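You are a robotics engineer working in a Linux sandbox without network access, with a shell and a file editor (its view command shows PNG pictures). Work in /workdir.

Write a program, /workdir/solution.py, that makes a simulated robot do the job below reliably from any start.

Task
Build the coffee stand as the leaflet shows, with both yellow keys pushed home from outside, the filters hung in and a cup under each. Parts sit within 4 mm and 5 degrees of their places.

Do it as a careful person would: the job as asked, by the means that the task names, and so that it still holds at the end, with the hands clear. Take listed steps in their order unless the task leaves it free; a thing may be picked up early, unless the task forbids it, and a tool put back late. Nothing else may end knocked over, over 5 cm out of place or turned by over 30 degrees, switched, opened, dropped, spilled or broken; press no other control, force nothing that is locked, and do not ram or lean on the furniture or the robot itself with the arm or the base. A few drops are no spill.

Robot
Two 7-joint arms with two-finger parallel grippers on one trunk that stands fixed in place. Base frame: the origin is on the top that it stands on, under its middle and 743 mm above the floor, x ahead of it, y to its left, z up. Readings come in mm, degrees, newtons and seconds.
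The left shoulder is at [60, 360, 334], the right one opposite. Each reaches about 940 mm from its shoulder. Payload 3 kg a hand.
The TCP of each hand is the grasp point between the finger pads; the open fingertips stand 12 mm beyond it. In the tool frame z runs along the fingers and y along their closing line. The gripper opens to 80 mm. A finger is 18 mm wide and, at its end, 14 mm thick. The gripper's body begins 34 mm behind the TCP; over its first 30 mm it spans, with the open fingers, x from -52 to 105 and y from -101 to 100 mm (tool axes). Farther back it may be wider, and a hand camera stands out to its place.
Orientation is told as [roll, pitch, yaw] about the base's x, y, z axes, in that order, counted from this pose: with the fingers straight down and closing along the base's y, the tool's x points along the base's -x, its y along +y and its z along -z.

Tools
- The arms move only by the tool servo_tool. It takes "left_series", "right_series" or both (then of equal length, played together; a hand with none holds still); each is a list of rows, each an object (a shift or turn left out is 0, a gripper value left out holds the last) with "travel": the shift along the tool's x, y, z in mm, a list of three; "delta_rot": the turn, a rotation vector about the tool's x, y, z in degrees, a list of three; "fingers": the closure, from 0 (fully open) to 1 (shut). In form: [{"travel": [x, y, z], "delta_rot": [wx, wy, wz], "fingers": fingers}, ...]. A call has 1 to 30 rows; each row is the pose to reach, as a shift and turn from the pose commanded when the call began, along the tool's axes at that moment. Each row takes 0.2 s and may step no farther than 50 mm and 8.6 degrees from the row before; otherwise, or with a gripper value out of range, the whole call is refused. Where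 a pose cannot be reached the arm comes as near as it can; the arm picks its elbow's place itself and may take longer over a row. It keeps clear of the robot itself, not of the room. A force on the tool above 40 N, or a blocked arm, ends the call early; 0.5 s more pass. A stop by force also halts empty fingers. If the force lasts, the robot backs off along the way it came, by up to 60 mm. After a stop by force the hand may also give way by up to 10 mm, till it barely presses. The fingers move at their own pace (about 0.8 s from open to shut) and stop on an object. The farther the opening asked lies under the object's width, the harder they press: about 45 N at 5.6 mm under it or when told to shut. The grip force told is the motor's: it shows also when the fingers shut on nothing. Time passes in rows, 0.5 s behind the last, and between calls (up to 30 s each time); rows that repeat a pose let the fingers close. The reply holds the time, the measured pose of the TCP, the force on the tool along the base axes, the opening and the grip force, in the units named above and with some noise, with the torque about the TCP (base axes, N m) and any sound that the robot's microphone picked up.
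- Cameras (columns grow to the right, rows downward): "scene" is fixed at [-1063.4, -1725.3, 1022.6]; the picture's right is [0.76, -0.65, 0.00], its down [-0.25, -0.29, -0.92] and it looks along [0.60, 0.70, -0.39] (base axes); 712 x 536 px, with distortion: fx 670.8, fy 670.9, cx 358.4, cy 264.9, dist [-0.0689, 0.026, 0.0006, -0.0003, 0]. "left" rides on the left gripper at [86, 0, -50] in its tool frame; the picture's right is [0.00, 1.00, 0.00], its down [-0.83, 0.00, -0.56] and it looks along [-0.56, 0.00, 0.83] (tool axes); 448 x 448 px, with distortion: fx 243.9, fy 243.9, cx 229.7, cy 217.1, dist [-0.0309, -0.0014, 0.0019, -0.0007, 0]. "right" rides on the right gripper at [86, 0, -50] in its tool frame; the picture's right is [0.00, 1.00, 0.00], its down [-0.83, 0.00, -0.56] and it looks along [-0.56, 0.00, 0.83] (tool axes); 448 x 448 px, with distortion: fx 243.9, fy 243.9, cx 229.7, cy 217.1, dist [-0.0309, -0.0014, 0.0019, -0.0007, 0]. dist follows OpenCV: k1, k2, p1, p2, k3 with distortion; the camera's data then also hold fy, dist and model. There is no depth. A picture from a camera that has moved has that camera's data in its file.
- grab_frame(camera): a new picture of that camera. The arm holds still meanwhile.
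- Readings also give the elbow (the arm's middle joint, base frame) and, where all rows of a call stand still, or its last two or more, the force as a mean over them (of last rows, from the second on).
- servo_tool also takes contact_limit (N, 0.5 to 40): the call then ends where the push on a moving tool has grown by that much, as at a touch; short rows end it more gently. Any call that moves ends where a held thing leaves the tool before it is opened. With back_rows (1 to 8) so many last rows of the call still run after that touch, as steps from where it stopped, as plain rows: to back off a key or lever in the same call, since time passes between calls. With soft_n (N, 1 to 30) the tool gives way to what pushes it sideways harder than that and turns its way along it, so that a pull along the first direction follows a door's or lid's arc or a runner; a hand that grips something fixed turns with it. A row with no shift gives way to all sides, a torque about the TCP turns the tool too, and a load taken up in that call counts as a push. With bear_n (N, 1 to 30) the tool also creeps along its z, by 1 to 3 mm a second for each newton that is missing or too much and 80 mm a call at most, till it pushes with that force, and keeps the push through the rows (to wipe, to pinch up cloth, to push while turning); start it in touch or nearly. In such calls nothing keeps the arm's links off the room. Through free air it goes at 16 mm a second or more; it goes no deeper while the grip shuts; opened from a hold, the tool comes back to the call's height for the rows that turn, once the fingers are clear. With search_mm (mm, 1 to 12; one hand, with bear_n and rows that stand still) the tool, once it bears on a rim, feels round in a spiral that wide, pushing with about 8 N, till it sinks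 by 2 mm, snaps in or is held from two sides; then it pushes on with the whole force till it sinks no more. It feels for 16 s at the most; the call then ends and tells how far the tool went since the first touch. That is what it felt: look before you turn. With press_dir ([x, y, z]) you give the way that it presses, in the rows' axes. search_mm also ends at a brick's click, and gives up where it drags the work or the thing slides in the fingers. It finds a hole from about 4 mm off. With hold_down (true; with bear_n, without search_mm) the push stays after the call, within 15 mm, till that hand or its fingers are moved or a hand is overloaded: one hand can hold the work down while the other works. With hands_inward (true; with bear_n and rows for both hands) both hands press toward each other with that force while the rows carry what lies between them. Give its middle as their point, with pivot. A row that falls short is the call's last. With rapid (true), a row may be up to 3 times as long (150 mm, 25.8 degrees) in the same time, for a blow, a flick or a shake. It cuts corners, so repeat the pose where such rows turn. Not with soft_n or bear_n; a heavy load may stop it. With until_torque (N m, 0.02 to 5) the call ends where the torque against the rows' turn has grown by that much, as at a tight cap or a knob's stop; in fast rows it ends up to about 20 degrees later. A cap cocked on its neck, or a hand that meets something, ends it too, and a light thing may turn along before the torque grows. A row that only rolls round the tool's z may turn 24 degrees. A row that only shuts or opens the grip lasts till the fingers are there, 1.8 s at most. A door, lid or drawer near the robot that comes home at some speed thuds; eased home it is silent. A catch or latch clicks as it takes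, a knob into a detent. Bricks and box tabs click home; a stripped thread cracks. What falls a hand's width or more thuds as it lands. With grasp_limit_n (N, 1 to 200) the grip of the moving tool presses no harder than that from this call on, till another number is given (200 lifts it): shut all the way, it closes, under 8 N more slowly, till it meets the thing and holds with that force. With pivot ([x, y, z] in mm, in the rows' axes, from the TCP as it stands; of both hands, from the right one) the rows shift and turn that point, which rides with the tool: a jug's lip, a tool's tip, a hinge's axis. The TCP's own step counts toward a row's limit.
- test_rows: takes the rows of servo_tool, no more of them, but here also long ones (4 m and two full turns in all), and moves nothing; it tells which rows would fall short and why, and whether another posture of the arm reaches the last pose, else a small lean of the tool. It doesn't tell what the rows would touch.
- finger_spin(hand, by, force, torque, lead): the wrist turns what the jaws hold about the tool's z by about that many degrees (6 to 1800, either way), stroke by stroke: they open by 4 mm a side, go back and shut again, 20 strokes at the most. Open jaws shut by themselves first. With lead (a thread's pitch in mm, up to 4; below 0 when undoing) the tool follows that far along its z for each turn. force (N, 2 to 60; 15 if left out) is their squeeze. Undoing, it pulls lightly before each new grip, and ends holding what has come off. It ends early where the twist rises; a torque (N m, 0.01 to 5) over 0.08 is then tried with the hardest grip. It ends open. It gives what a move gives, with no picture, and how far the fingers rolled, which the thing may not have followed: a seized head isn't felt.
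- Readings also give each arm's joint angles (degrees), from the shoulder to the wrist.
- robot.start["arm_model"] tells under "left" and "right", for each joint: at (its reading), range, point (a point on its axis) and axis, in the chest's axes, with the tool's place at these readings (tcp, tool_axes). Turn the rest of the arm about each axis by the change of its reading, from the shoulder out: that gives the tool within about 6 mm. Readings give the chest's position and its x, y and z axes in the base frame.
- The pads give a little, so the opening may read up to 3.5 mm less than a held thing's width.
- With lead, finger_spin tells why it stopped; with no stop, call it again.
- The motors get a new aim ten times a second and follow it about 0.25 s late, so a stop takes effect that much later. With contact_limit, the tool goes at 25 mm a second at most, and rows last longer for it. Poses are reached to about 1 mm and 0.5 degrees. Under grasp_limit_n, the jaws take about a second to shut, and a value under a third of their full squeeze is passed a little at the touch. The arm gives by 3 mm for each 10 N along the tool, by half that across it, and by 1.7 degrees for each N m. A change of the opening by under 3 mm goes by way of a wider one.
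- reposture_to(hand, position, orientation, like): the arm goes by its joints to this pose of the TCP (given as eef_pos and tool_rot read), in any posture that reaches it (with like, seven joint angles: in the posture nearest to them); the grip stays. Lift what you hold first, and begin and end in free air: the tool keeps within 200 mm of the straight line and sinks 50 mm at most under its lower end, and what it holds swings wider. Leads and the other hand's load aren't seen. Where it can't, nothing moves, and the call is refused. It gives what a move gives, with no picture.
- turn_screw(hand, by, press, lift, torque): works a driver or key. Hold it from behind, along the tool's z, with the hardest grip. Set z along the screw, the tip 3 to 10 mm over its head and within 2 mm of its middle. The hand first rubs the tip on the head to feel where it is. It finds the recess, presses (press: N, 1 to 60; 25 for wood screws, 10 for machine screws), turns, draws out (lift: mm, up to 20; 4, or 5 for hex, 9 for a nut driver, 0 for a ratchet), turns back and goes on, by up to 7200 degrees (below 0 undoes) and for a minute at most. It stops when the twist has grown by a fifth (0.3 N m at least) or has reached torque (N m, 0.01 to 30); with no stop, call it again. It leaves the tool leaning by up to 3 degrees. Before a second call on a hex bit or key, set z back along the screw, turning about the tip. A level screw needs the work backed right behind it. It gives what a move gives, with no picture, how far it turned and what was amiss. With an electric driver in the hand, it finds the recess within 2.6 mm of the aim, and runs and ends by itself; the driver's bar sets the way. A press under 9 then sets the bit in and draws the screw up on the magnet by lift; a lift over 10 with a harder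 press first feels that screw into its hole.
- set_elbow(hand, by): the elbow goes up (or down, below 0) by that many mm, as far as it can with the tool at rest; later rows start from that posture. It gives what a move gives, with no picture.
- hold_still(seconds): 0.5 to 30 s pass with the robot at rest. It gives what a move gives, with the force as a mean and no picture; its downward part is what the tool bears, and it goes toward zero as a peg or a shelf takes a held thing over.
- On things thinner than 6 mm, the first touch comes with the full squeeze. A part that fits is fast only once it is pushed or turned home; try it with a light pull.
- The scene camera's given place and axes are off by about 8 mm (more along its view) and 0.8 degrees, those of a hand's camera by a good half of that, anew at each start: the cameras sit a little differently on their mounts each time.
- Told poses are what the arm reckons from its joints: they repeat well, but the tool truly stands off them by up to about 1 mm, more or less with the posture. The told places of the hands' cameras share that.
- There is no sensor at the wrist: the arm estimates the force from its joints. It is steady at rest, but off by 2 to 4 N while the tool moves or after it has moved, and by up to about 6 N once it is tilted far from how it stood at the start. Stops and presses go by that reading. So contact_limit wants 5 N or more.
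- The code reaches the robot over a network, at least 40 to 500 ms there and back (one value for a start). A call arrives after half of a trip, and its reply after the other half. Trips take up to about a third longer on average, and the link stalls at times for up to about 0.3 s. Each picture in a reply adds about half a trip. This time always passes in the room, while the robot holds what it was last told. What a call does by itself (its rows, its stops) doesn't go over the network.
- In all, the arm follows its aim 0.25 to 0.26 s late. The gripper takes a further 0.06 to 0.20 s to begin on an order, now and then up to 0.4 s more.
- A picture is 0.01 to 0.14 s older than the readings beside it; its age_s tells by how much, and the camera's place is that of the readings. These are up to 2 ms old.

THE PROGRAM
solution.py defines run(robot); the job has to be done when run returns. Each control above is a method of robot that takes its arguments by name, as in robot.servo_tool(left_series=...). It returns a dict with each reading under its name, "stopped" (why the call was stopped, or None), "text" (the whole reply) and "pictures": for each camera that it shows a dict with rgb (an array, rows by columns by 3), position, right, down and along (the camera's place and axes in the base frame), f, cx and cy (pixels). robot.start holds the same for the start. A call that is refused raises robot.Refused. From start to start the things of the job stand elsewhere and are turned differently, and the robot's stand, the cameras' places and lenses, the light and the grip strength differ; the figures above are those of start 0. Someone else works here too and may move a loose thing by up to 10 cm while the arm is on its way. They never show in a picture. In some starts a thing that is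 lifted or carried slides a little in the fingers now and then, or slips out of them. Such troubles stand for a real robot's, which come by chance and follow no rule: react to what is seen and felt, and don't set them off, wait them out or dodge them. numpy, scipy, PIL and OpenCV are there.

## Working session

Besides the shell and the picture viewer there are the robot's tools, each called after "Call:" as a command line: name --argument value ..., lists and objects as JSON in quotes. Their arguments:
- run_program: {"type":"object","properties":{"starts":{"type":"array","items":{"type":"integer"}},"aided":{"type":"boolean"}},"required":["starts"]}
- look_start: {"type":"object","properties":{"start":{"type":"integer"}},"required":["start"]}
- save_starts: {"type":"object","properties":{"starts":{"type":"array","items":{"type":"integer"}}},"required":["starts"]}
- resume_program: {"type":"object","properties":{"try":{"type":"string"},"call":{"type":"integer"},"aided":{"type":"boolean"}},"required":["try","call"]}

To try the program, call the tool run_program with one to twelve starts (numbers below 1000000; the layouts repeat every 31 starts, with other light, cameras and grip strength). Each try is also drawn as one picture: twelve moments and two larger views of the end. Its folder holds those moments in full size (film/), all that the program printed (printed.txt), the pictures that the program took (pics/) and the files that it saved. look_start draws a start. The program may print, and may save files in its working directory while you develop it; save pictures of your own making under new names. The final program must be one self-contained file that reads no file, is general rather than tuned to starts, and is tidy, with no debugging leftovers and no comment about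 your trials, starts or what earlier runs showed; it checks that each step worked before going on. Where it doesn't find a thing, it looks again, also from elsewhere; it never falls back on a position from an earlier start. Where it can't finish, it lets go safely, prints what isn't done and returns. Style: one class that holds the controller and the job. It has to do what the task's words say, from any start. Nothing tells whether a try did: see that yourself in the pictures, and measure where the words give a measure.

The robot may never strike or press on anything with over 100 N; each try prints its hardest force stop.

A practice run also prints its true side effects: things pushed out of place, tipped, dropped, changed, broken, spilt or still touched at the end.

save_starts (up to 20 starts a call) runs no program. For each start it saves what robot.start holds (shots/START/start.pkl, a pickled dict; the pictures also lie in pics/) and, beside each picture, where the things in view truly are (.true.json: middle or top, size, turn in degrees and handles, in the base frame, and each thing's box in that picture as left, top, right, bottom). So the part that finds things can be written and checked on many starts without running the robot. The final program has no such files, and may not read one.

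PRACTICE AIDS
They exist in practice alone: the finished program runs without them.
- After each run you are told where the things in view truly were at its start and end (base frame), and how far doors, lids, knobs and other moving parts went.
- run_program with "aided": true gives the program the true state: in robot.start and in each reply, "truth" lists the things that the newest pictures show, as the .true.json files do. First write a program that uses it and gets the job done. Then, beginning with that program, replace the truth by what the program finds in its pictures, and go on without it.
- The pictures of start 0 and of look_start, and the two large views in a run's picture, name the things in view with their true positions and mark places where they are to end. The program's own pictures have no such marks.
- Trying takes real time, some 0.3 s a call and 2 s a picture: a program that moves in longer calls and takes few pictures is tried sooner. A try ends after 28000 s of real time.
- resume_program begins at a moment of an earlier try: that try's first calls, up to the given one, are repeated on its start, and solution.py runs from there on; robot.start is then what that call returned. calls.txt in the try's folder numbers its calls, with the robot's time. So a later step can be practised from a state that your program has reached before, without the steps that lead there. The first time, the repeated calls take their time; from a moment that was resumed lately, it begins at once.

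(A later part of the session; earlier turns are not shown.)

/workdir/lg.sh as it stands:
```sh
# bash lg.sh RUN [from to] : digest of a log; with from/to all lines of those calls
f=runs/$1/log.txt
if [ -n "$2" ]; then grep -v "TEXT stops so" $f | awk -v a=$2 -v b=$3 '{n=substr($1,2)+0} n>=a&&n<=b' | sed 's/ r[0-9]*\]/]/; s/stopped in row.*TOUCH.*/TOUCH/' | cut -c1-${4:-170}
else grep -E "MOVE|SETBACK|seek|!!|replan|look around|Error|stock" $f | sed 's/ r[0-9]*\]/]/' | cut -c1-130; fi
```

```bash
cd /workdir; cat src/40_find.py
```

```text
    # ------------------------------------------------------------------ finding the things

    @staticmethod
    def tint(view):
        """Each pixel's redness, blueness and brightness, as logarithms."""
        logs = np.log(cv2.GaussianBlur(view.rgb.astype(np.float32), (0, 0), 1) + 4)
        return np.dstack([logs[..., 0] - logs[..., 1], logs[..., 2] - logs[..., 1], logs[..., 1]])

    def learn_table(self, hand, views):
        """Notes how the table looks to a camera, which tells the camera's colour cast."""
        top = lattice(np.arange(130, 560, 10), np.arange(-650, 400, 10), [0])
        spots = [self.project(view, top) for view in views]
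        self.table_tint[hand] = np.median(np.vstack(
            [self.sample(self.tint(v), s[self.in_picture(v, s)]) for v, s in zip(views, spots)]), axis=0)

    def colour(self, view, name):
        """How much each pixel has the named colour, from 0 to 1."""
        if view.colours is None:
            red, blue, light = np.moveaxis(self.tint(view) - self.table_tint[view.hand], 2, 0)
            glare = ramp(view.rgb[..., :2].min(2).astype(np.float32), 215, 245)
            yellow = ramp(-blue + 0.25 * glare, 0.35, 0.5) * ramp(red + 0.15 * glare, -0.1, -0.02)
            wood = ramp(red + 0.6 * blue, 0.06, 0.16)
            view.colours = dict(
                wood=wood, paint=ramp(red, 0.36, 0.54), yellow=yellow * ramp(light, -0.6, -0.3) * (1 - wood),
                tan=ramp(red - blue, 0.14, 0.26) * (1 - wood) * (1 - yellow),
                white=ramp(blue - red, 0.06, 0.14) * ramp(light, -0.8, -0.4) * ramp(red, -0.3, -0.2),
                green=ramp(-red, 0.18, 0.3) * ramp(-blue, -0.15, -0.05),
                plain=ramp(-np.hypot(red, blue), -0.18, -0.12))
        return view.colours[name]

    def colour_at(self, name, points, views, steepness=4):
        """That colour's share at points of the room, over the views, and how well they are seen."""
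        total, weight = np.zeros(len(points)), np.zeros(len(points))
        for view in views:
            spots = self.project(view, points)
            seen = np.flatnonzero(self.in_picture(view, spots))
            steep = unit(self.camera(view)[:3, 3] - points[seen])[:, 2] ** steepness + 0.02
            total[seen] += steep * self.sample(self.colour(view, name), spots[seen])
            weight[seen] += steep
        return total / np.maximum(weight, 1e-6), weight

    def flat_guesses(self, kind, views, area, level=0.0):
        """Poses in an area at which a level thing's outline best matches its colour from above."""
        looks, body, cell = LOOKS[kind], SHAPES[kind], 3.0
        middle = (body.low + body.high) / 2 * [1, 1, 0]
        radius = int(np.linalg.norm(body.high[:2] - middle[:2]) / cell) + 7
        xs, ys = (np.arange(low - radius * cell, high + radius * cell, cell) for low, high in area)
        share, _ = self.colour_at(looks.colour, lattice(xs, ys, [level + looks.top]), views)
        chart = share.reshape(len(xs), len(ys)).astype(np.float32)
        if looks.colour == 'white':     # the robot is white too
            chart[xs < 135] = 0
        steps = np.arange(-radius, radius + 1) * cell
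        depth = shape_distance(body, lattice(steps, steps, [looks.top - 1 - looks.rest]) + middle)
        inside, outside = (depth < 0) & (depth > -looks.band), (depth > 3) & (depth < 3 + looks.band)
        pattern = (inside / inside.sum() - outside / outside.sum()).reshape(len(steps), -1).astype(np.float32)
        scores = np.array([cv2.matchTemplate(chart, cv2.warpAffine(
            pattern, cv2.getRotationMatrix2D((radius, radius), float(yaw), 1), pattern.shape), cv2.TM_CCORR)
            for yaw in looks.yaws])
        best, apart = scores.max(0), max(10, int(min(body.high[:2] - middle[:2]) / cell))
        for _ in range(12):
            i, j = np.unravel_index(np.argmax(best), best.shape)
            if best[i, j] < 0.12:
                break
            yield (shift(xs[i + radius], ys[j + radius], level + looks.rest)
                   @ turn('z', looks.yaws[np.argmax(scores[:, i, j])]) @ pose(-middle))
            best[max(i - apart, 0):i + apart + 1, max(j - apart, 0):j + apart + 1] = 0

    def spots(self, name, views, area):
        """Places over an area at which several views show a small patch of the named colour."""
        patches, rays = [], []
        for view in views:
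            mask = (self.colour(view, name) > 0.5).astype(np.uint8)
            _, labels, stats, centres = cv2.connectedComponentsWithStats(mask)
            small = (stats[:, 4] >= 12) & (stats[:, 4] < 5000) & self.in_picture(view, np.nan_to_num(centres))
            for i in np.flatnonzero(small):
                left, top, width, height, size = stats[i]
                small[i] = mask[max(top - 12, 0):top + height + 12, max(left - 12, 0):left + width + 12].sum() < 2 * size
            patch = small[labels].astype(np.float32)
            patches.append(0.6 * cv2.GaussianBlur(patch, (0, 0), 1.5) + 0.8 * cv2.GaussianBlur(patch, (0, 0), 5))
            if small.any():
                rays += [(self.camera(view)[:3, 3], ray) for ray in self.rays(view, centres[small]) if ray[2] < -0.3]
        if not rays:
            return []
        heights = np.arange(2, 250, 2.0)
        points = np.vstack([eye + np.outer((heights - eye[2]) / ray[2], ray) for eye, ray in rays])
        support, doubt = np.zeros(len(points)), np.zeros(len(points))
        for view, patch in zip(views, patches):
            pixels = self.project(view, points)
            seen, value = self.in_picture(view, pixels), self.sample(patch, pixels)
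            support, doubt = support + seen * value, doubt + seen * (1 - value)
        within = np.all([(points[:, i] > low) & (points[:, i] < high) for i, (low, high) in enumerate(area)], axis=0)
        score = np.where(within & (support > 1.25), support - 0.25 * doubt, -np.inf).reshape(len(rays), -1)
        eyes, ways = np.array(rays).transpose(1, 0, 2)
        across = np.eye(3) - ways[:, :, None] * ways[:, None]
        places = []
        while len(places) < 7 and score.max() > -1:
            ray, step = np.unravel_index(np.argmax(score), score.shape)
            place = points[ray * len(heights) + step]
            for reach in (12, 6, 4, 4):
                misses = (across @ (eyes - place)[..., None])[..., 0]
                weight = 1 / (1 + (np.linalg.norm(misses, axis=1) / reach) ** 4)
                place = place + np.linalg.solve(np.tensordot(weight, across, 1) + 0.01 * np.eye(3), weight @ misses)
            score[ray], score[np.linalg.norm(misses, axis=1) < 14] = -np.inf, -np.inf
            if all(np.linalg.norm(place - other) > 15 for other in places):
                places.append(place)
        return places

    def colour_rating(self, name, poses, inside, outside, views):
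        """How well each pose puts some points on a colour and others off it."""
        poses = np.array(poses)
        points = np.r_[inside, outside] @ poses[:, :3, :3].transpose(0, 2, 1) + poses[:, None, :3, 3]
        share = self.colour_at(name, points.reshape(-1, 3), views, 0)[0].reshape(len(poses), -1)
        return share[:, :len(inside)].mean(1) - share[:, len(inside):].mean(1)

    def edge_rating(self, kind, poses, views):
        """How well each pose puts a shape's edges near edges in the views."""
        ratings = np.zeros(len(poses))
        for view, (i, placed) in itertools.product(views, enumerate(poses)):
            seen_at = inverse(self.camera(view)) @ placed
            points, directions = (each[::8] for each in outline(SHAPES[kind], inverse(seen_at)[:3, 3]))
            local = carry(seen_at, points)
            seen = self.in_picture(view, self.pixels(view, local))
            if seen.any():
                error, strength, _ = self.match_edges(view, local[seen], directions[seen] @ seen_at[:3, :3].T, 3)
                ratings[i] += (strength * np.exp(-(error / 2) ** 2) - 0.25).sum()
        return ratings

    def clue(self, kind, view):
        """Two pictures: where a view shows a kind's colour, and which of its pixels can tell."""
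        telling = self.in_picture(view, lattice(*map(np.arange, view.rgb.shape[:2]))[:, ::-1]).reshape(view.rgb.shape[:2])
        telling = telling.astype(np.uint8)
        for thing in (t for t in self.things if t.kind in ALIKE[kind]):
            local = carry(inverse(self.camera(view)), points_of(thing))
            if (local[:, 2] > 20).any():
                hull = cv2.convexHull(self.pixels(view, local[local[:, 2] > 20]).round().astype(np.int32))
                cv2.fillConvexPoly(telling, hull, 0)
        colour = self.colour(view, LOOKS[kind].mark)
        return cv2.GaussianBlur(np.dstack([colour * telling, telling]).astype(np.float32), (0, 0), 1.5)

    def stray_guesses(self, kind, views, area):
        """Yields, place by place, the likely poses of a thing that may have fallen anyhow."""
        body, clues, chance = SHAPES[kind], [self.clue(kind, view) for view in views], np.random.default_rng(0)
        size, middle = np.linalg.norm(body.high - body.low), (body.low + body.high) / 2
        inside, outside = colour_probes(kind)

        def share(points, chosen):
            total = sum(self.sample(clues[i], self.project(views[i], points.reshape(-1, 3))) for i in chosen)
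            return (total[:, 0] / (total[:, 1] + 0.7)).reshape(points.shape[:-1])

        def rate(poses, chosen):
            points = self.spread(poses @ pose(-middle), np.r_[inside, outside])[..., :3]
            shares = share(points, chosen)
            return (shares[:, :len(inside)].mean(1) - shares[:, len(inside):].mean(1)
                    - 0.3 * ramp(points[:, :len(inside), 2].min(1), -1, -15))

        def varied(poses, spread, lean):
            steps = chance.normal(0, 1, (len(poses), 6)) * spread * np.r_[1, 1, 1, np.array([lean, lean, 1]) * 3 / size]
            poses = poses.copy()
            poses[:, :3, 3] += steps[:, :3]
            poses[:, :3, :3] = Rotation.from_rotvec(steps[:, 3:]).as_matrix() @ poses[:, :3, :3]
            return poses

        cells = lattice(*[np.arange(low, high, 8) for low, high in area], np.r_[6:110:8, 206:250:8])
        support = share(cells, range(len(views))) - 0.15 * ramp(cells[:, 2], 30, 200)
        cells, support = cells[support > 0.3], support[support > 0.3]
        fellows = distance_to([t for t in self.things if t.kind in (*ALIKE[kind], 'trunk')], cells, 9)
        borne = (fellows > 8) & ((cells[:, 2] < 60) | (distance_to(self.found(), cells, size) < size / 3))
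        cells, support = cells[borne], support[borne]
        for _ in range(4):
            if not len(cells):
                return
            place = cells[np.argmax(support)]
            around = np.linalg.norm(cells - place, axis=1) < size / 2
            near = self.best_views(place, views)
            chosen, lean = [i for i, view in enumerate(views) if any(view is v for v in near)], float(size > 200)
            seeds = chance.choice(cells[around], 3000, p=support[around] ** 4 / (support[around] ** 4).sum())
            cells, support = cells[~around], support[~around]
            spins = Rotation.from_rotvec(np.outer(chance.uniform(0, 7, 3000), UP)).as_matrix()
            spins = spins @ chance.choice([way.pose[:3, :3] for way in LYING[kind]], 3000)
            spins[:int(1500 * lean)] = Rotation.random(3000, chance).as_matrix()[:int(1500 * lean)]
            poses = np.tile(np.eye(4), (3000, 1, 1))
            poses[:, :3, :3], poses[:, :3, 3] = spins, seeds + (spins @ (middle - chance.choice(inside, 3000))[..., None])[..., 0]
            poses = poses[np.argsort(-rate(poses, chosen))[:80]]
            for spread in (10, 7, 5, 3, 2, 1):
                brood = np.concatenate([poses[None], varied(np.tile(poses, (20, 1, 1)), spread * size ** 0.5 / 10, lean).reshape(20, -1, 4, 4)])
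                ratings = rate(brood.reshape(-1, 4, 4), chosen).reshape(21, -1)
                poses, ratings = brood[ratings.argmax(0), np.arange(len(poses))], ratings.max(0)
            poses = [p @ pose(-middle) for p in poses[ratings > max(0.75 * ratings.max(), 0.1)]]
            yield near, self.best_guesses(kind, poses, near, 6)

    def best_guesses(self, kind, poses, views, count):
        """Those of the poses whose edges fit the views best, and that differ from each other."""
        guesses = []
        for i in np.argsort(-self.edge_rating(kind, poses, views)):
            if len(guesses) < count and all(np.any(np.greater(gap(poses[i], other), (20, 15))) for other in guesses):
                guesses.append(poses[i])
        return guesses

    def filter_guesses(self, place, views):
        """Poses of a filter whose grip is at a green spot."""
        inside, outside = lattice(np.arange(-21, 22, 7), [-4.5, 4.5], [-4.5, 4.5]), lattice([-33, 33], [0], [0])
        poses = [pose(place) @ turn('yz', rise, yaw) for rise in range(-80, 81, 16) for yaw in range(0, 180, 12)]
        chance = np.random.default_rng(0)
        for spread in (6, 4, 2, 1, 0):
            ratings = self.colour_rating('green', poses, inside, outside, views)
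            grip = poses[np.argmax(ratings)]
            poses = [grip] + [grip @ twist(step) for step in chance.normal(0, spread, (150, 6)) * [1.5, .6, .6, 0, .04, .04]]
        if ratings.max() < 0.3:
            return []
        poses = [grip @ turn('xz', roll, end) @ shift(-np.mean(GRIP_X), 0, -GRIP_Z)
                 for end in (0, 180) for roll in range(0, 360, 10)]
        poses = [p for p in poses if carry(p, np.r_[ring(0, 40, 3), [(0, 0, -85)]])[:, 2].min() > -18
                 and (p[2, 2] > -0.5 or p[2, 3] < 60)]
        return self.best_guesses('filter', poses, views, 3)

    def best_views(self, point, views, count=5):
        """The views that show a point from nearest and steepest."""
        seeing = [v for v in views if self.in_picture(v, self.project(v, point[None]))[0]]
        offsets = [self.camera(v)[:3, 3] - point for v in seeing]
        return [seeing[i] for i in np.argsort([o @ o / max(o[2], 1) for o in offsets])[:count]]

    def guesses(self, kind, views, area):
        """Yields, for each place where such a thing may lie as usual, the views of it and its likely poses."""
        if kind == 'filter':
            for place in self.spots('green', views, area):
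                near = self.best_views(place, views)
                yield near, self.filter_guesses(place, near)
        for guess in self.flat_guesses(kind, views, area) if LOOKS[kind].top else ():
            near, poses = self.best_views(self.middle(part(kind, guess)), views), [guess]
            if kind == 'upright':
                poses.append(guess @ shift(228) @ turn('z', 180))
            elif kind == 'leaflet':
                poses.append(guess @ shift(200) @ turn('z', 180))
            elif kind == 'cup':
                cup = part(kind, guess)
                self.snap(cup, near, FLAT * (np.arange(6) < 3), 8)
                poses = self.handle_guesses(cup, near)
            yield near, poses

    def handle_ratings(self, cup, views):
        """How well the views show a cup's handle at each turn of the cup, two degrees apart."""
        turns = cup.pose @ np.array([turn('z', yaw) for yaw in range(0, 360, 2)])
        ratings, others = np.zeros(len(turns)), [part('bowl', cup.pose)] + self.besides(cup)
        for view in views:
            camera = self.camera(view)
            edges = np.array([outline(SHAPES['handle'], carry(inverse(placed), camera[:3, 3])) for placed in turns])[:, :, ::4]
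            directions = (edges[:, 1] @ turns[:, :3, :3].transpose(0, 2, 1)).reshape(-1, 3)
            points = (edges[:, 0] @ turns[:, :3, :3].transpose(0, 2, 1) + cup.pose[:3, 3]).reshape(-1, 3)
            seen = self.in_sight(view, points, others) & (np.abs((unit(points - camera[:3, 3]) * directions).sum(1)) < 0.93)
            if seen.any():
                local = carry(inverse(camera), points[seen])
                error, strength, _ = self.match_edges(view, local, directions[seen] @ camera[:3, :3], 2)
                shown = strength * np.exp(-(error / np.maximum(1, 220 / local[:, 2])) ** 2) - 0.3
                ratings += np.bincount(np.flatnonzero(seen) // edges.shape[2], shown, len(turns))
        return ratings

    def handle_guesses(self, cup, views):
        """The two likeliest poses of a cup whose body is known."""
        ratings, yaws = self.handle_ratings(cup, views), np.arange(0, 360, 2)
        first = yaws[np.argmax(ratings)]
        second = yaws[np.argmax(np.where(np.cos(np.radians(yaws - first)) < 0.96, ratings, -np.inf))]
        return [cup.pose @ turn('z', yaw) for yaw in (first, second)]

    def twins(self, thing, views):
        """Other poses in which a fallen thing would fill nearly the same room."""
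        if thing.kind == 'cup':
            flipped = part('cup', thing.pose @ shift(z=58) @ turn('x', 180))
            return self.handle_guesses(thing, views) + self.handle_guesses(flipped, views)
        return [thing.pose @ shift(210) @ turn('z', 180)] if thing.kind == 'upright' else []

    @staticmethod
    def middle(thing):
        body = SHAPES[thing.kind]
        return carry(thing.pose, (body.low + body.high) / 2)

    def overlaps(self, thing, others, share=0.2):
        """Whether a thing would stand inside one of the others, or is one of them seen again."""
        edges = carry(thing.pose, SHAPES[thing.kind].points[::6])
        edges += 2 * unit(self.middle(thing) - edges) - [0, 0, 1]
        return ((distance_to(others, edges, 5) < -0.5).mean() > share or edges[:, 2].min() < -15
                or any(np.linalg.norm(self.middle(t) - self.middle(thing)) < 18
                       for t in others if t.kind == thing.kind))

    def flattened(self, thing):
        """The nearest pose in which a thing lies flat on the table or on another thing."""
        way = max(LYING[thing.kind], key=lambda way: way.pose[2, :3] @ thing.pose[2, :3])
        spin = Rotation.align_vectors(UP, thing.pose[:3, :3] @ way.pose[2, :3])[0].as_matrix()
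        placed = pose(self.middle(thing), spin) @ pose(-self.middle(thing)) @ thing.pose
        under = np.r_[self.middle(thing)[None], (points_of(thing)[::9] + self.middle(thing)) / 2] * [1, 1, 0]
        levels = [level for level in LEVELS
                  if not level or distance_to(self.besides(thing), under + (level - 1) * UP, 1).min() < 0]
        placed[2, 3] = min(way.pose[2, 3] + np.array(levels), key=lambda z: abs(z - placed[2, 3]))
        return placed

    def locate(self, thing, views, spread=8):
        """Fits a thing to the views. One that can fall is taken to lie flat unless it clearly leans."""
        if thing.kind not in ALIKE:
            return self.refit(thing, views, LOOKS[thing.kind].freedom, spread)
        if thing.kind in ('upright', 'board') and thing.pose[2, 2] < 0:     # both its faces are alike
            thing.pose = thing.pose @ shift(z=14 * (thing.kind == 'board')) @ turn('x', 180)
        flat, leaning = part(thing.kind, self.flattened(thing)), part(thing.kind, thing.pose)
        known, self.things = self.things, self.besides(thing)
        self.refit(flat, views, FLAT, spread)
        if flat.match < 0.7:
            self.refit(leaning, views, FREE, spread)
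            again = part(thing.kind, self.flattened(leaning))
            self.refit(again, views, FLAT, spread / 2)
            flat = max(flat, again, key=merit)
        leans = np.any(np.greater(gap(leaning.pose, self.flattened(leaning)), (5, 4))) and points_of(leaning)[:, 2].min() > -5
        best = leaning if leans and leaning.match > flat.match + 0.12 and merit(leaning) > merit(flat) else flat
        self.things, thing.pose, thing.match, thing.seen = known, best.pose, best.match, best.seen

    def credible(self, thing, views):
        """Whether a fitted thing matches the views, has its colour, and rests on something."""
        if thing.kind not in ALIKE or thing.match < LOOKS[thing.kind].least:
            return thing.match >= LOOKS[thing.kind].least
        points = points_of(thing)
        air = min(points[:, 2].min(), distance_to(self.besides(thing), points, 9).min())
        return air < 7 and self.off_top(points).min() < 120 and self.has_colour(thing, views)

    def has_colour(self, thing, views):
        points = carry(thing.pose, colour_probes(thing.kind)[0])
        return self.colour_at(LOOKS[thing.kind].mark, points, views, 0)[0].mean() > 0.2

    def detect(self, kind, views, wanted, area=TABLE, fallen=False):
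        """Up to so many things of a kind that the views show and that aren't known yet, best first."""
        found, guesses = [], itertools.islice(self.guesses(kind, views, area), 4 if fallen else None)
        if kind in ALIKE and (fallen or kind == 'key'):
            guesses = itertools.chain(guesses, self.stray_guesses(kind, views, area))
        for near, poses in guesses:
            tries = [part(kind, p) for p in poses]
            tries = [t for t in tries if not self.overlaps(t, self.things + [f for f in found if plain(f)], 0.5)]
            for thing in tries:
                self.locate(thing, near)
            best = max(tries, key=merit, default=None)
            for twin in self.twins(best, near) if fallen and best and best.match > 0.25 else ():
                tries.append(part(kind, twin))
                self.locate(tries[-1], near)
            if self.chatty: print('   ', kind, [(self.middle(t).round(), t.pose[2, :3].round(1), round(heading(t.pose)), round(float(t.match), 2), int(t.seen)) for t in tries])  #DEV
            tries = [t for t in tries if self.credible(t, near) and not self.overlaps(t, self.things)]
            ranked, found = sorted(found + sorted(tries, key=merit)[-1:], key=lambda t: -(merit(t) if fallen else t.match)), []
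            for thing in ranked:
                found += [] if self.overlaps(thing, found) else [thing]
            if sum(map(plain, found)) >= wanted:
                break
        return found[:wanted]

    def found(self):
        return [thing for thing in self.things if thing.kind in LOOKS]

    def missing(self, kind):
        return LOOKS[kind].count - sum(thing.kind == kind for thing in self.things)

    def calibrate(self, views):
        """Fits the cameras' mounts to the largest things, and then exactly to the finger pads."""
        own = {hand: [view for view in views if view.hand == hand] for hand in HANDS}
        for hand in HANDS:
            self.find_pads(hand, own[hand], 14)
            self.learn_table(hand, own[hand])
        for kind in ('base', 'board', 'rack', 'upright'):
            self.things += self.detect(kind, views, self.missing(kind))
        self.fit(self.found(), views, reaches=(8, 6, 6, 4, 4, 3, 3, 2, 2), calibrate=True)
        for hand in HANDS:
            self.find_pads(hand, own[hand], 2)
        self.fit(self.found(), views, reaches=(3, 2, 2, 2), calibrate=True, pads=True)
        self.things = [thing for thing in self.things if thing.kind != 'upright']
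```

```bash
cd /workdir; f(){ bash lg.sh $1 $2 $3 170 | grep -v 'repos\|CHECKP\|look [lr]\|stand \[' ; }; f 021_start50 462 527; echo; f 021_start47 425 479
```

```text
[462 949s]   servo r  [371.3   8.8 227.3] F [1.8 0.6 0.6] op 30.5 
[463 951s]   servo r  [366.6  29.  241.6] F [ 2.3  1.  -0.1] op 30.5 
[464 952s]   servo r  [356.3  80.1 280.3] F [ 1.5 -0.3  0.7] op 30.5 
[465 952s] confirm filter 0.56 321 [1.  0.9]
[465 952s] sits filter True 1.3 0.9
[465 952s]     truth [([285.0, -123.0, 179.0], -169.0, 0), ([327.0, -7.0, 179.0], 11.0, 0)] [([306.0, -65.0, 15.0], -79.0)] mine [([284.1, -121.8, 178.6], -169), ([328.9,
[465 952s] set filter True [0.5 0.1]
[465 952s]     truth [([285.0, -123.0, 179.0], -169.0, 0), ([327.0, -7.0, 179.0], 11.0, 0)] [([306.0, -65.0, 15.0], -79.0)] mine [([284.1, -121.8, 178.6], -169), ([329.6,
[465 952s] MOVE filter left to 1 True [297.2 -13.5 214. ] cost 0.7 w 13.5
[473 974s]   servo l  [378.4 -32.2 321. ] F [-0.6 -0.7 -1. ] op 30.5 
[475 976s]   servo l  [370.4  13.1 314.5] F [ 0.4 -1.3 -0.2] op 30.5 
[475 976s] confirm filter 0.81 513 [0.6 1.2]
[476 978s]   servo l  [370.9   5.9 264.8] F [ 1.2 -2.3  1.7] op 30.5 
[477 981s]   servo l contac=7 [371.2   2.1 224.9] F [-0.6 -1.9 -0.7] op 30.5 
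[478 982s]   servo l  [371.3   2.1 224.9] F [-0.6 -1.5 -0.9] op 12.2 
[479 984s]   servo l contac=25 [371.1   2.3 235.1] F [ 0.6 -0.7 -3.5] op 12.2 
[480 986s]   servo l  [371.4   2.1 332.3] F [ 0.  -1.7 -3.3] op 12.2 
[485 995s] confirm filter 0.37 456 [0.9 3. ]
[485 995s] !! in-hand search 0.64 [46.  43.7]
[485 995s] SETBACK holding the filter has slid in the fingers
[490 1010s] confirm filter 0.49 229 [0.8 0.6]
[490 1010s] !! in-hand search 0.49 [0. 0.]
[491 1014s]   servo l  [427.  483.1 163.4] F [ 0.9 -0.5 -0.9] op 12.2 
[492 1016s]   servo l  [432.2 484.4 104.6] F [ 8.4  5.  14.3] op 12.2 
[493 1018s]   servo l  [422.2 482.6 157.1] F [ 2.3 -1.5 -3.5] op 12.2 
[493 1018s] SETBACK holding the left arm fell short of its aim
[495 1023s] confirm filter 0.43 298 [9.1 5. ]
[495 1023s] !! in-hand search 0.85 [ 3.6 13.7]
[496 1027s]   servo l  [392.1 514.7 140.7] F [-0.3  0.  -0.7] op 12.2 
[497 1029s]   servo l  [391.  514.9  75.9] F [ 0.3 -1.3  0.6] op 12.2 
[498 1030s]   servo l contac=6 [391.  514.7  68.6] F [0.3 0.9 0.5] op 12.2 TOUCH
[498 1030s] down short 17.69
[499 1032s]   servo l  [391.5 515.2  76.2] F [ 0.6 -1.1 -1.3] op 12.2 
[500 1034s]   servo l  [385.7 509.  137.6] F [ 2.1 -0.2 -3.3] op 12.2 
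[500 1034s] SETBACK holding something is in the way of the filter
[505 1046s] confirm filter 0.43 265 [1.5 0.8]
[505 1046s] !! in-hand search 0.43 [0. 0.]
[506 1049s]   servo l  [541.7 343.6 173.8] F [-1.1 -1.8  2.1] op 12.2 
[507 1051s]   servo l  [541.2 344.6 109.2] F [-1.5 -2.5  2.5] op 12.2 
[508 1053s]   servo l contac=6 [541.7 344.2 107.9] F [-1.  -1.5  2.8] op 12.2 TOUCH
[508 1053s] down short 23.92
[509 1055s]   servo l  [540.6 343.3 173.5] F [-0.9 -2.5  1.9] op 12.2 
[509 1055s] SETBACK holding something is in the way of the filter
[511 1059s] confirm filter 0.44 157 [11.7 11.6]
[511 1059s] !! in-hand search 0.44 [0. 0.]
[512 1062s]   servo l  [503.3 359.5 174.1] F [-0.8 -2.7 -0.2] op 12.2 
[513 1064s]   servo l  [503.1 360.2 109.4] F [-0.9 -2.1  2.2] op 12.2 
[514 1066s]   servo l contac=6 [502.8 359.7 108.5] F [-0.9 -2.7  1. ] op 12.2 TOUCH
[514 1066s] down short 24.52
[515 1068s]   servo l  [502.9 359.8 173.8] F [-1.9 -2.   0.1] op 12.2 
[515 1068s] SETBACK holding something is in the way of the filter
[516 1072s]   servo l contac=10 [503.1 359.9 173.8] F [-1.9 -2.1  0.7] op 12.2 
[517 1076s]   servo l contac=8 [503.9 360.3 107.1] F [ 0.3 -2.6  3.8] op 12.2 TOUCH
[518 1078s]   servo l  [503.4 359.9 107. ] F [ 0.2 -2.2  1.7] op 79.8 
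[519 1080s]   servo l  [513.4 379.1 118.9] F [-1.1 -3.2 -0.4] op 79.8 
[520 1082s]   servo l  [537.8 431.6 150.4] F [-1.6 -4.1 -0.2] op 79.8 
[520 1082s] SETBACK a thing could not be set down where it should be
[527 1091s] confirm filter 0.18 592 [11.3 18.1]
[527 1091s] seek filter True [507.1 331.7  18.3] [-0.3 -0.9  0.3] 0.72 False
[527 1091s]     truth [([285.0, -123.0, 179.0], -169.0, 0), ([507.0, 332.0, 17.0], -48.0, 72)] [([306.0, -65.0, 15.0], -79.0)] mine [([284.1, -121.8, 178.6], -169), ([507
[527 1091s] MOVE filter left to 1 False [297.2 -13.5 214. ] cost 5.6 w 13.5

[427 736s]   servo r  [  97.1 -667.7   96.5] F [-1.4  0.2  2.1] op 30.3 
[429 738s]   servo r  [ 118.6 -706.1  101.5] F [-2.4  0.5 -0.3] op 30.3 
[429 738s] confirm filter 0.7 770 [2.1 2.1]
[430 739s]   servo r  [ 135.9 -702.3   57. ] F [-1.4  0.   1.2] op 30.3 
[431 741s]   servo r contac=7 [ 149.6 -699.    20.3] F [-2.2  0.5  0.6] op 30.3 
[432 742s]   servo r  [ 149.5 -699.    20.4] F [-2.1  0.4  1.1] op 12.9 
[433 744s]   servo r contac=25 [ 149.8 -699.    30.3] F [-2.1 -0.4 -0.1] op 12.9 
[434 746s]   servo r  [ 149.  -698.4  128.7] F [-1.1  2.5  0.9] op 12.9 
[438 752s] confirm filter 0.38 426 [0.4 1.1]
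[438 752s] !! in-hand search 0.62 [29.9 23.4]
[438 752s] SETBACK holding the filter has slid in the fingers
[442 763s] confirm filter 0.3 298 [ 4.9 10.7]
[442 763s] !! in-hand search 0.3 [0. 0.]
[443 766s]   servo r  [450.1 313.1 128.5] F [-1.6  1.4  1. ] op 12.6 
[444 768s]   servo r  [450.6 312.9  64.4] F [-0.4  0.7 -0.3] op 12.6 
[445 769s]   servo r contac=6 [450.4 313.5  56.2] F [-2.6  2.1  1.4] op 12.6 TOUCH
[445 769s] down short 16.75
[446 770s]   servo r  [450.8 313.2  64.2] F [-1.9  1.2  0.8] op 12.6 
[447 772s]   servo r  [449.4 312.7 129.9] F [-1.7 -0.7 -0.3] op 12.6 
[447 772s] SETBACK holding something is in the way of the filter
[450 780s] confirm filter 0.36 332 [10.4  9.9]
[450 780s] !! in-hand search 0.36 [0. 0.]
[451 782s]   servo r  [487.8 334.9 129.4] F [0.6 1.1 0.2] op 12.6 
[452 784s]   servo r  [487.2 334.5  64.6] F [-1.1  0.9 -0.4] op 12.6 
[453 786s]   servo r contac=6 [487.4 334.6  54.6] F [0.1 1.  1.5] op 12.6 TOUCH
[453 786s] down short 15.15
[454 786s]   servo r  [486.6 334.2  64.3] F [-1.7  0.  -1.3] op 12.6 
[455 788s]   servo r  [488.2 335.1 130. ] F [-1.1  0.4 -1.1] op 12.6 
[455 788s] SETBACK holding something is in the way of the filter
[458 797s] confirm filter 0.24 316 [1.1 1.5]
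[458 797s] !! in-hand search 0.24 [0. 0.]
[459 799s]   servo r  [432.1 315.4 129.5] F [-1.3  1.6  0.2] op 12.6 
[460 801s]   servo r  [432.4 314.1  64.3] F [-2.   1.1 -0.9] op 12.6 
[461 802s]   servo r contac=6 [432.9 314.7  54.3] F [-1.6  1.   0.3] op 12.6 TOUCH
[461 802s] down short 14.85
[462 804s]   servo r  [432.9 314.7  64.3] F [-2.5  0.3  0.3] op 12.6 
[463 805s]   servo r  [432.9 314.8 129.6] F [-1.8 -0.7 -1.6] op 12.6 
[463 805s] SETBACK holding something is in the way of the filter
[466 815s]   servo r  [427.8 313.1 125.6] F [-1.1  0.6  1.1] op 12.9 
[466 815s] SETBACK the filter slipped out of the fingers
[467 816s]   servo r  [427.8 313.2 125.6] F [-1.3  0.7  1.1] op 79.9 
[473 828s]   servo l  [ 94.9 763.4 459.4] F [-1.   1.6 -1. ] op 79.9 
[479 837s] confirm filter 0.14 593 [29.8 35.9]
[479 837s] seek filter True [439.6 333.9  18.5] [-0.3  0.9  0.3] 0.81 False
[479 837s]     truth [([438.0, 334.0, 17.0], -33.0, 72), ([146.0, -482.0, 17.0], 48.0, 72)] [([317.0, -5.0, 15.0], -90.0)] mine [([157.1, -493.3, 44.4], 90), ([439.6, 333
[479 837s] MOVE filter left to 1 False [317.6  46.5 214. ] cost 5.0 w 13.5
```

```bash
cd /workdir; for s in 47 36 61 46; do echo == $s; grep -A9 'MOVE key .* pinch' runs/021_start$s/printed.txt | grep -v 'repos\|truth' | cut -c1-150 | grep 'op 3[0-9]\|pinch'; grep 'key level\|key short' runs/021_start$s/printed.txt; grep -A1 'sits key' runs/021_start$s/printed.txt | tail -5 | cut -c1-200; done
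```

```text
== 47
== 36
== 61
== 46
```

```bash
cd /workdir; f(){ bash lg.sh $1 $2 $3 170 | grep -v 'CHECKP\|look [lr]\|stand \[' ; }; f 021_start53 345 430; ls runs/021_start47; cat lg.sh
```

```text
[345 654s]   repos l dq=0 [505.7 288.1 356.3] F [-0.5 -0.5  0.2] op 59.9 
[346 657s]   repos l dq=2 [402.2 623.9 409.2] F [-1.6 -0.2  1. ] op 59.9 
[347 660s]   repos l dq=1 [ 94.7 762.8 459.3] F [ 0.2 -1.   2.1] op 59.9 
[348 661s]   servo r  [  95.9 -763.4  459.6] F [0.9 1.8 1.6] op 33.9 
[349 664s]   repos r dq=4 [ 232.1 -810.4  351.6] F [-3.4  2.2 -0.3] op 33.9 
[350 666s]   repos r dq=5 [ 383.1 -774.7  228. ] F [-0.3  1.7 -1.3] op 33.9 
[351 668s]   repos r dq=2 [ 506.7 -651.2  103.3] F [-0.9  1.  -1.3] op 33.9 
[352 668s] confirm key 0.84 135 [1.2 0.6]
[353 671s]   servo r  [ 507.8 -650.1   54.4] F [ 0.2  0.8 -0.2] op 33.9 
[354 673s]   servo r contac=7 [ 507.8 -651.2   14. ] F [-0.6  1.1  0.1] op 33.9 
[355 675s]   servo r  [ 507.8 -651.2   14. ] F [-0.3  1.7 -0.7] op 15.4 
[356 676s]   servo r contac=25 [ 507.7 -651.    24.1] F [ 1.   3.  -1.7] op 15.4 
[357 678s]   servo r  [ 508.1 -651.8  104.1] F [-1.4  0.9 -1.3] op 15.4 
[358 680s]   repos r dq=1 [ 508.3 -652.   243.7] F [-2.3  0.3 -0.1] op 15.1 
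[359 682s]   repos r dq=2 [ 609.  -362.7  255.4] F [-0.7  0.3  0. ] op 15.1 
[360 685s]   repos r dq=2 [535.4 -59.5 266.3] F [-1.   0.4 -0.6] op 15.1 
[361 687s]   repos r dq=6 [304.  161.5 278.6] F [-1.9  1.   0. ] op 15.1 
[362 687s] confirm key 0.4 112 [0.2 0. ]
[362 687s] !! in-hand search 0.77 [12.2 29.6]
[362 687s] SETBACK holding the key has slid in the fingers
[363 692s]   repos r dq=1 [303.7 161.3 338.2] F [-1.2  0.7 -0.2] op 15.1 
[364 694s]   repos r dq=1 [373.9 231.1 245.6] F [-0.5  0.   0. ] op 15.1 
[365 696s]   repos r dq=1 [438.1 260.3 108.7] F [-0.3  0.9  1.8] op 15.1 
[366 696s] confirm key 0.77 131 [1.2 0.3]
[367 698s]   servo r  [438.5 260.1 107.1] F [-0.1  2.5  0. ] op 15.1 
[368 700s]   servo r  [436.5 259.9  42.1] F [-0.7  2.1  0.9] op 15.1 
[369 702s]   servo r contac=6 [437.1 259.7  26.3] F [-1.8  1.4  2. ] op 15.1 TOUCH
[369 702s] down short 9.06
[370 703s]   servo r  [437.1 260.2  42. ] F [-0.6  1.8 -0.3] op 15.1 
[371 705s]   servo r  [438.4 259.9 108.7] F [-1.4  0.9 -0.6] op 15.1 
[371 705s] SETBACK holding something is in the way of the key
[372 710s]   repos r dq=0 [418.6 255.1  85.9] F [-2.  -1.7 -0.5] op 15.1 
[373 712s]   repos r dq=1 [398.  265.4  90.5] F [-1.4  0.  -2.4] op 15.1 
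[374 712s]   reposture_to right REFUSED it found no way there; nothing moved [ 62.  46.   2.  86. -22.  49. -28.] [ 73.  42.  -5.  94. -40.  41. -76.] [362. 286. 107.]
[374 712s] !! stopped right [ 62.3  46.    2.4  86.4 -21.5  49.3 -27.5] [ 73.   42.3  -4.6  93.6 -39.8  41.3 -76.3]
[375 713s]   repos r dq=0 [464.  212.  167.1] F [-0.2  0.9 -1. ] op 15.1 
[376 713s]   reposture_to right REFUSED it found no way there; nothing moved [ 55.  36.   3.  92. -20.  52. -36.] [ 73.  42.  -5.  94. -40.  41. -76.] [362. 286. 107.]
[376 713s] !! stopped right [ 55.3  36.2   2.7  91.7 -20.2  51.9 -35.8] [ 73.   42.3  -4.6  93.6 -39.8  41.3 -76.3]
[377 716s]   repos r dq=1 [448.1 333.3 102.8] F [-2.   0.6  0.2] op 15.1 
[378 716s]   reposture_to right REFUSED it found no way there; nothing moved [ 66.  57.  -2.  69. -35.  48. -88.] [ 73.  42.  -5.  94. -40.  41. -76.] [362. 286. 107.]
[378 716s] !! stopped right [ 66.3  56.9  -2.1  68.6 -35.3  47.7 -87.7] [ 73.   42.3  -4.6  93.6 -39.8  41.3 -76.3]
[379 718s]   repos r dq=1 [377.  266.1 168. ] F [-0.9  1.8 -2.4] op 15.1 
[380 718s]   reposture_to right REFUSED it found no way there; nothing moved [ 70.  34.  -2.  98. -40.  44. -80.] [ 73.  42.  -5.  94. -40.  41. -76.] [362. 286. 107.]
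[380 718s] !! stopped right [ 69.8  34.   -2.5  98.2 -40.1  44.  -79.5] [ 73.   42.3  -4.6  93.6 -39.8  41.3 -76.3]
[380 718s] SETBACK holding no free way for the right arm
[381 722s]   repos r dq=0 [376.4 265.5 227.5] F [-3.1  1.  -2.1] op 15.1 
[382 724s]   repos r dq=1 [415.2 247.1 192.4] F [ 1.2  1.7 -0.8] op 15.1 
[383 727s]   repos r dq=0 [452.1 236.1 174.7] F [-1.   0.5 -0.9] op 15.1 
[384 729s]   repos r dq=1 [500.1 229.1 177.6] F [-1.6  0.  -0.4] op 15.1 
[385 730s]   repos r dq=1 [501.  229.  107.7] F [-2.4 -2.3 -0.5] op 15.1 
[386 730s] confirm key 0.74 131 [0.2 0. ]
[387 732s]   servo r  [499.8 229.1 107.4] F [-2.4 -1.3 -0.3] op 15.1 
[388 734s]   servo r  [500.2 229.2  42. ] F [-1.3  0.1 -0.8] op 15.1 
[389 736s]   servo r contac=6 [500.  228.8  26.6] F [-0.4 -2.   0.8] op 15.1 TOUCH
[389 736s] down short 9.34
[390 737s]   servo r  [500.4 229.   41.9] F [-2.7 -0.8  0.1] op 15.1 
[391 739s]   servo r  [500.9 228.3 107.5] F [-1.7 -0.2  0.1] op 15.1 
[391 739s] SETBACK holding something is in the way of the key
[392 743s]   repos r dq=1 [579.5 223.3 107.1] F [-1.4 -0.9 -1.5] op 15.1 
[393 743s] confirm key 0.75 130 [0.5 0. ]
[394 744s]   servo r  [580.  222.2 108.6] F [-1.5  0.1 -0.8] op 15.1 
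[395 746s]   servo r  [579.1 223.3  42.8] F [-1.7 -0.8  0. ] op 15.1 
[396 748s]   servo r contac=6 [580.  223.3  26.4] F [-0.6 -0.3  1.4] op 15.1 TOUCH
[396 748s] down short 8.64
[397 750s]   servo r  [579.6 223.1  42.5] F [-1.8  0.4 -0.7] op 15.1 
[398 752s]   servo r  [579.7 223.2 107.2] F [-1.  -1.   1.7] op 15.1 
[398 752s] SETBACK holding something is in the way of the key
[399 756s]   servo r contac=10 [579.5 223.2 107.2] F [ 0.  -0.1  0.9] op 15.1 
[400 760s]   servo r contac=8 [579.8 222.6  26.7] F [-2.2  0.5  0. ] op 15.1 TOUCH
[401 762s]   servo r  [579.7 222.6  26.5] F [-1.8  1.1 -0.9] op 79.8 
[402 764s]   servo r  [586.3 212.8  47.7] F [-0.9  0.3  0.7] op 79.8 
[403 765s]   servo r  [605.  185.5 104.8] F [-0.3  0.1  1.1] op 79.8 
[403 765s] SETBACK a thing could not be set down where it should be
[404 767s]   repos r dq=1 [511.3 221.4 226.5] F [-0.4  0.9  0.5] op 79.8 
[406 770s]   repos r dq=0 [498.4 145.2 598.2] F [ 0.2  0.1 -0.9] op 79.8 
[407 773s]   repos r dq=2 [ 647.  -300.4  650.6] F [-1.1  2.9 -0.5] op 79.8 
[408 776s]   repos r dq=16 [ 453.  -672.4  696.5] F [-0.9  2.4  1.5] op 79.8 
[409 778s]   repos r dq=5 [  95.9 -763.   730. ] F [ 0.5 -0.3 -0.3] op 79.8 
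[410 781s]   repos r dq=3 [  97.6 -788.5  610.5] F [-0.8  1.7  2.2] op 79.8 
[411 783s]   repos r dq=1 [  96.1 -763.4  459.4] F [-2.6 -0.3 -1.1] op 79.8 
[412 785s]   servo l  [ 95.4 762.9 459.4] F [-1.  -0.9  0. ] op 79.8 
[413 788s]   repos l dq=0 [419.6 683.3 346.7] F [-1.9  0.3  0.1] op 79.8 
[414 790s]   repos l dq=1 [587.7 355.  200.5] F [-3.   0.1  0.5] op 79.8 
[416 793s]   repos l dq=1 [621.9 221.6 226. ] F [-0.7 -0.4 -0.3] op 79.8 
[417 793s] confirm key 0.44 205 [4.9 0.3]
[417 793s] seek key True [564.2 245.2  11. ] [0. 0. 1.] 0.78 False
[417 793s]     truth [([564.0, 245.0, 11.0], -57.0, 0), ([474.0, -239.0, 11.0], 66.0, 0)] [([316.0, -24.0, 15.0], -86.0)] mine [([474.3, -239.8, 11.0], -114), ([564.2, 24
[417 793s] MOVE key left to -1 True [ 325.5 -156.3  214. ] cost 0.2 w 16
[418 797s]   servo l  [621.8 221.3 226. ] F [-0.2  0.2 -0.3] op 33.6 
[419 799s]   repos l dq=0 [599.2 219.5 159.8] F [-1.  -0.7  1.3] op 33.6 
[420 802s]   repos l dq=1 [574.6 229.4 103.7] F [-1.  -0.4  2. ] op 33.6 
[421 802s] confirm key 0.83 117 [0.3 0.2]
[422 804s]   servo l  [575.  228.7  53.7] F [-1.2 -0.1  0.8] op 33.6 
[423 807s]   servo l contac=7 [575.1 229.   14.2] F [-2.   0.6  1.3] op 33.6 
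[424 808s]   servo l  [575.  229.   14.3] F [-1.8  0.4  1.3] op 15.4 
[425 810s]   servo l contac=25 [574.7 229.2  24.4] F [-1.6 -0.4  0.2] op 15.4 
[426 812s]   servo l  [574.5 228.8 104.5] F [-0.1  0.1 -1.5] op 15.1 
[429 818s]   servo l  [ 328.  -210.3  338.5] F [-0.6  0.4 -0.1] op 15.1 
[429 818s] SETBACK the key slipped out of the fingers
[430 819s]   servo l  [ 328.  -210.3  338.4] F [-0.5  0.4 -0.1] op 79.5 
calls.txt
ck0.pkl
ck118.pkl
ck159.pkl
ck188.pkl
ck217.pkl
ck232.pkl
ck261.pkl
ck288.pkl
ck315.pkl
ck336.pkl
ck359.pkl
ck393.pkl
ck407.pkl
ck420.pkl
ck466.pkl
ck505.pkl
ck529.pkl
ck545.pkl
ck55.pkl
ck568.pkl
ck602.pkl
ck631.pkl
ck650.pkl
ck671.pkl
ck688.pkl
ck709.pkl
ck79.pkl
ck94.pkl
film
film.png
log.txt
pics
printed.txt
shot004.pkl
shot007.pkl
shot010.pkl
shot012.pkl
shot018.pkl
shot020.pkl
shot023.pkl
shot025.pkl
shot028.pkl
shot031.pkl
shot033.pkl
shot035.pkl
shot040.pkl
shot048.pkl
shot055.pkl
shot061.pkl
shot063.pkl
shot072.pkl
shot079.pkl
shot085.pkl
shot097.pkl
shot099.pkl
shot102.pkl
shot108.pkl
shot124.pkl
shot130.pkl
shot136.pkl
shot139.pkl
shot149.pkl
shot152.pkl
shot159.pkl
shot168.pkl
shot178.pkl
shot181.pkl
shot188.pkl
shot196.pkl
shot208.pkl
shot211.pkl
shot217.pkl
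shot226.pkl
shot234.pkl
shot237.pkl
shot240.pkl
shot243.pkl
shot252.pkl
shot255.pkl
shot261.pkl
shot269.pkl
shot278.pkl
shot281.pkl
shot288.pkl
shot295.pkl
shot304.pkl
shot307.pkl
shot315.pkl
shot318.pkl
shot329.pkl
shot336.pkl
shot340.pkl
shot348.pkl
shot351.pkl
shot359.pkl
shot362.pkl
shot364.pkl
shot367.pkl
shot375.pkl
shot382.pkl
shot385.pkl
shot393.pkl
shot401.pkl
shot414.pkl
shot426.pkl
shot428.pkl
shot438.pkl
shot442.pkl
shot450.pkl
shot458.pkl
shot469.pkl
shot476.pkl
shot479.pkl
shot484.pkl
shot486.pkl
shot496.pkl
shot499.pkl
shot505.pkl
shot510.pkl
shot512.pkl
shot520.pkl
shot523.pkl
shot529.pkl
shot536.pkl
shot548.pkl
shot556.pkl
shot562.pkl
shot565.pkl
shot567.pkl
shot571.pkl
shot574.pkl
shot577.pkl
shot583.pkl
shot585.pkl
shot595.pkl
shot602.pkl
shot607.pkl
shot609.pkl
shot619.pkl
shot622.pkl
shot631.pkl
shot635.pkl
shot637.pkl
shot639.pkl
shot647.pkl
shot649.pkl
shot652.pkl
shot654.pkl
shot662.pkl
shot665.pkl
shot671.pkl
shot678.pkl
shot693.pkl
shot695.pkl
shot699.pkl
shot701.pkl
shot704.pkl
shot706.pkl
shot709.pkl
solution.py
start.pkl
# bash lg.sh RUN [from to] : digest of a log; with from/to all lines of those calls
f=runs/$1/log.txt
if [ -n "$2" ]; then grep -v "TEXT stops so" $f | awk -v a=$2 -v b=$3 '{n=substr($1,2)+0} n>=a&&n<=b' | sed 's/ r[0-9]*\]/]/; s/stopped in row.*TOUCH.*/TOUCH/' | cut -c1-${4:-170}
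else grep -E "MOVE|SETBACK|seek|!!|replan|look around|Error|stock" $f | sed 's/ r[0-9]*\]/]/' | cut -c1-130; fi
```

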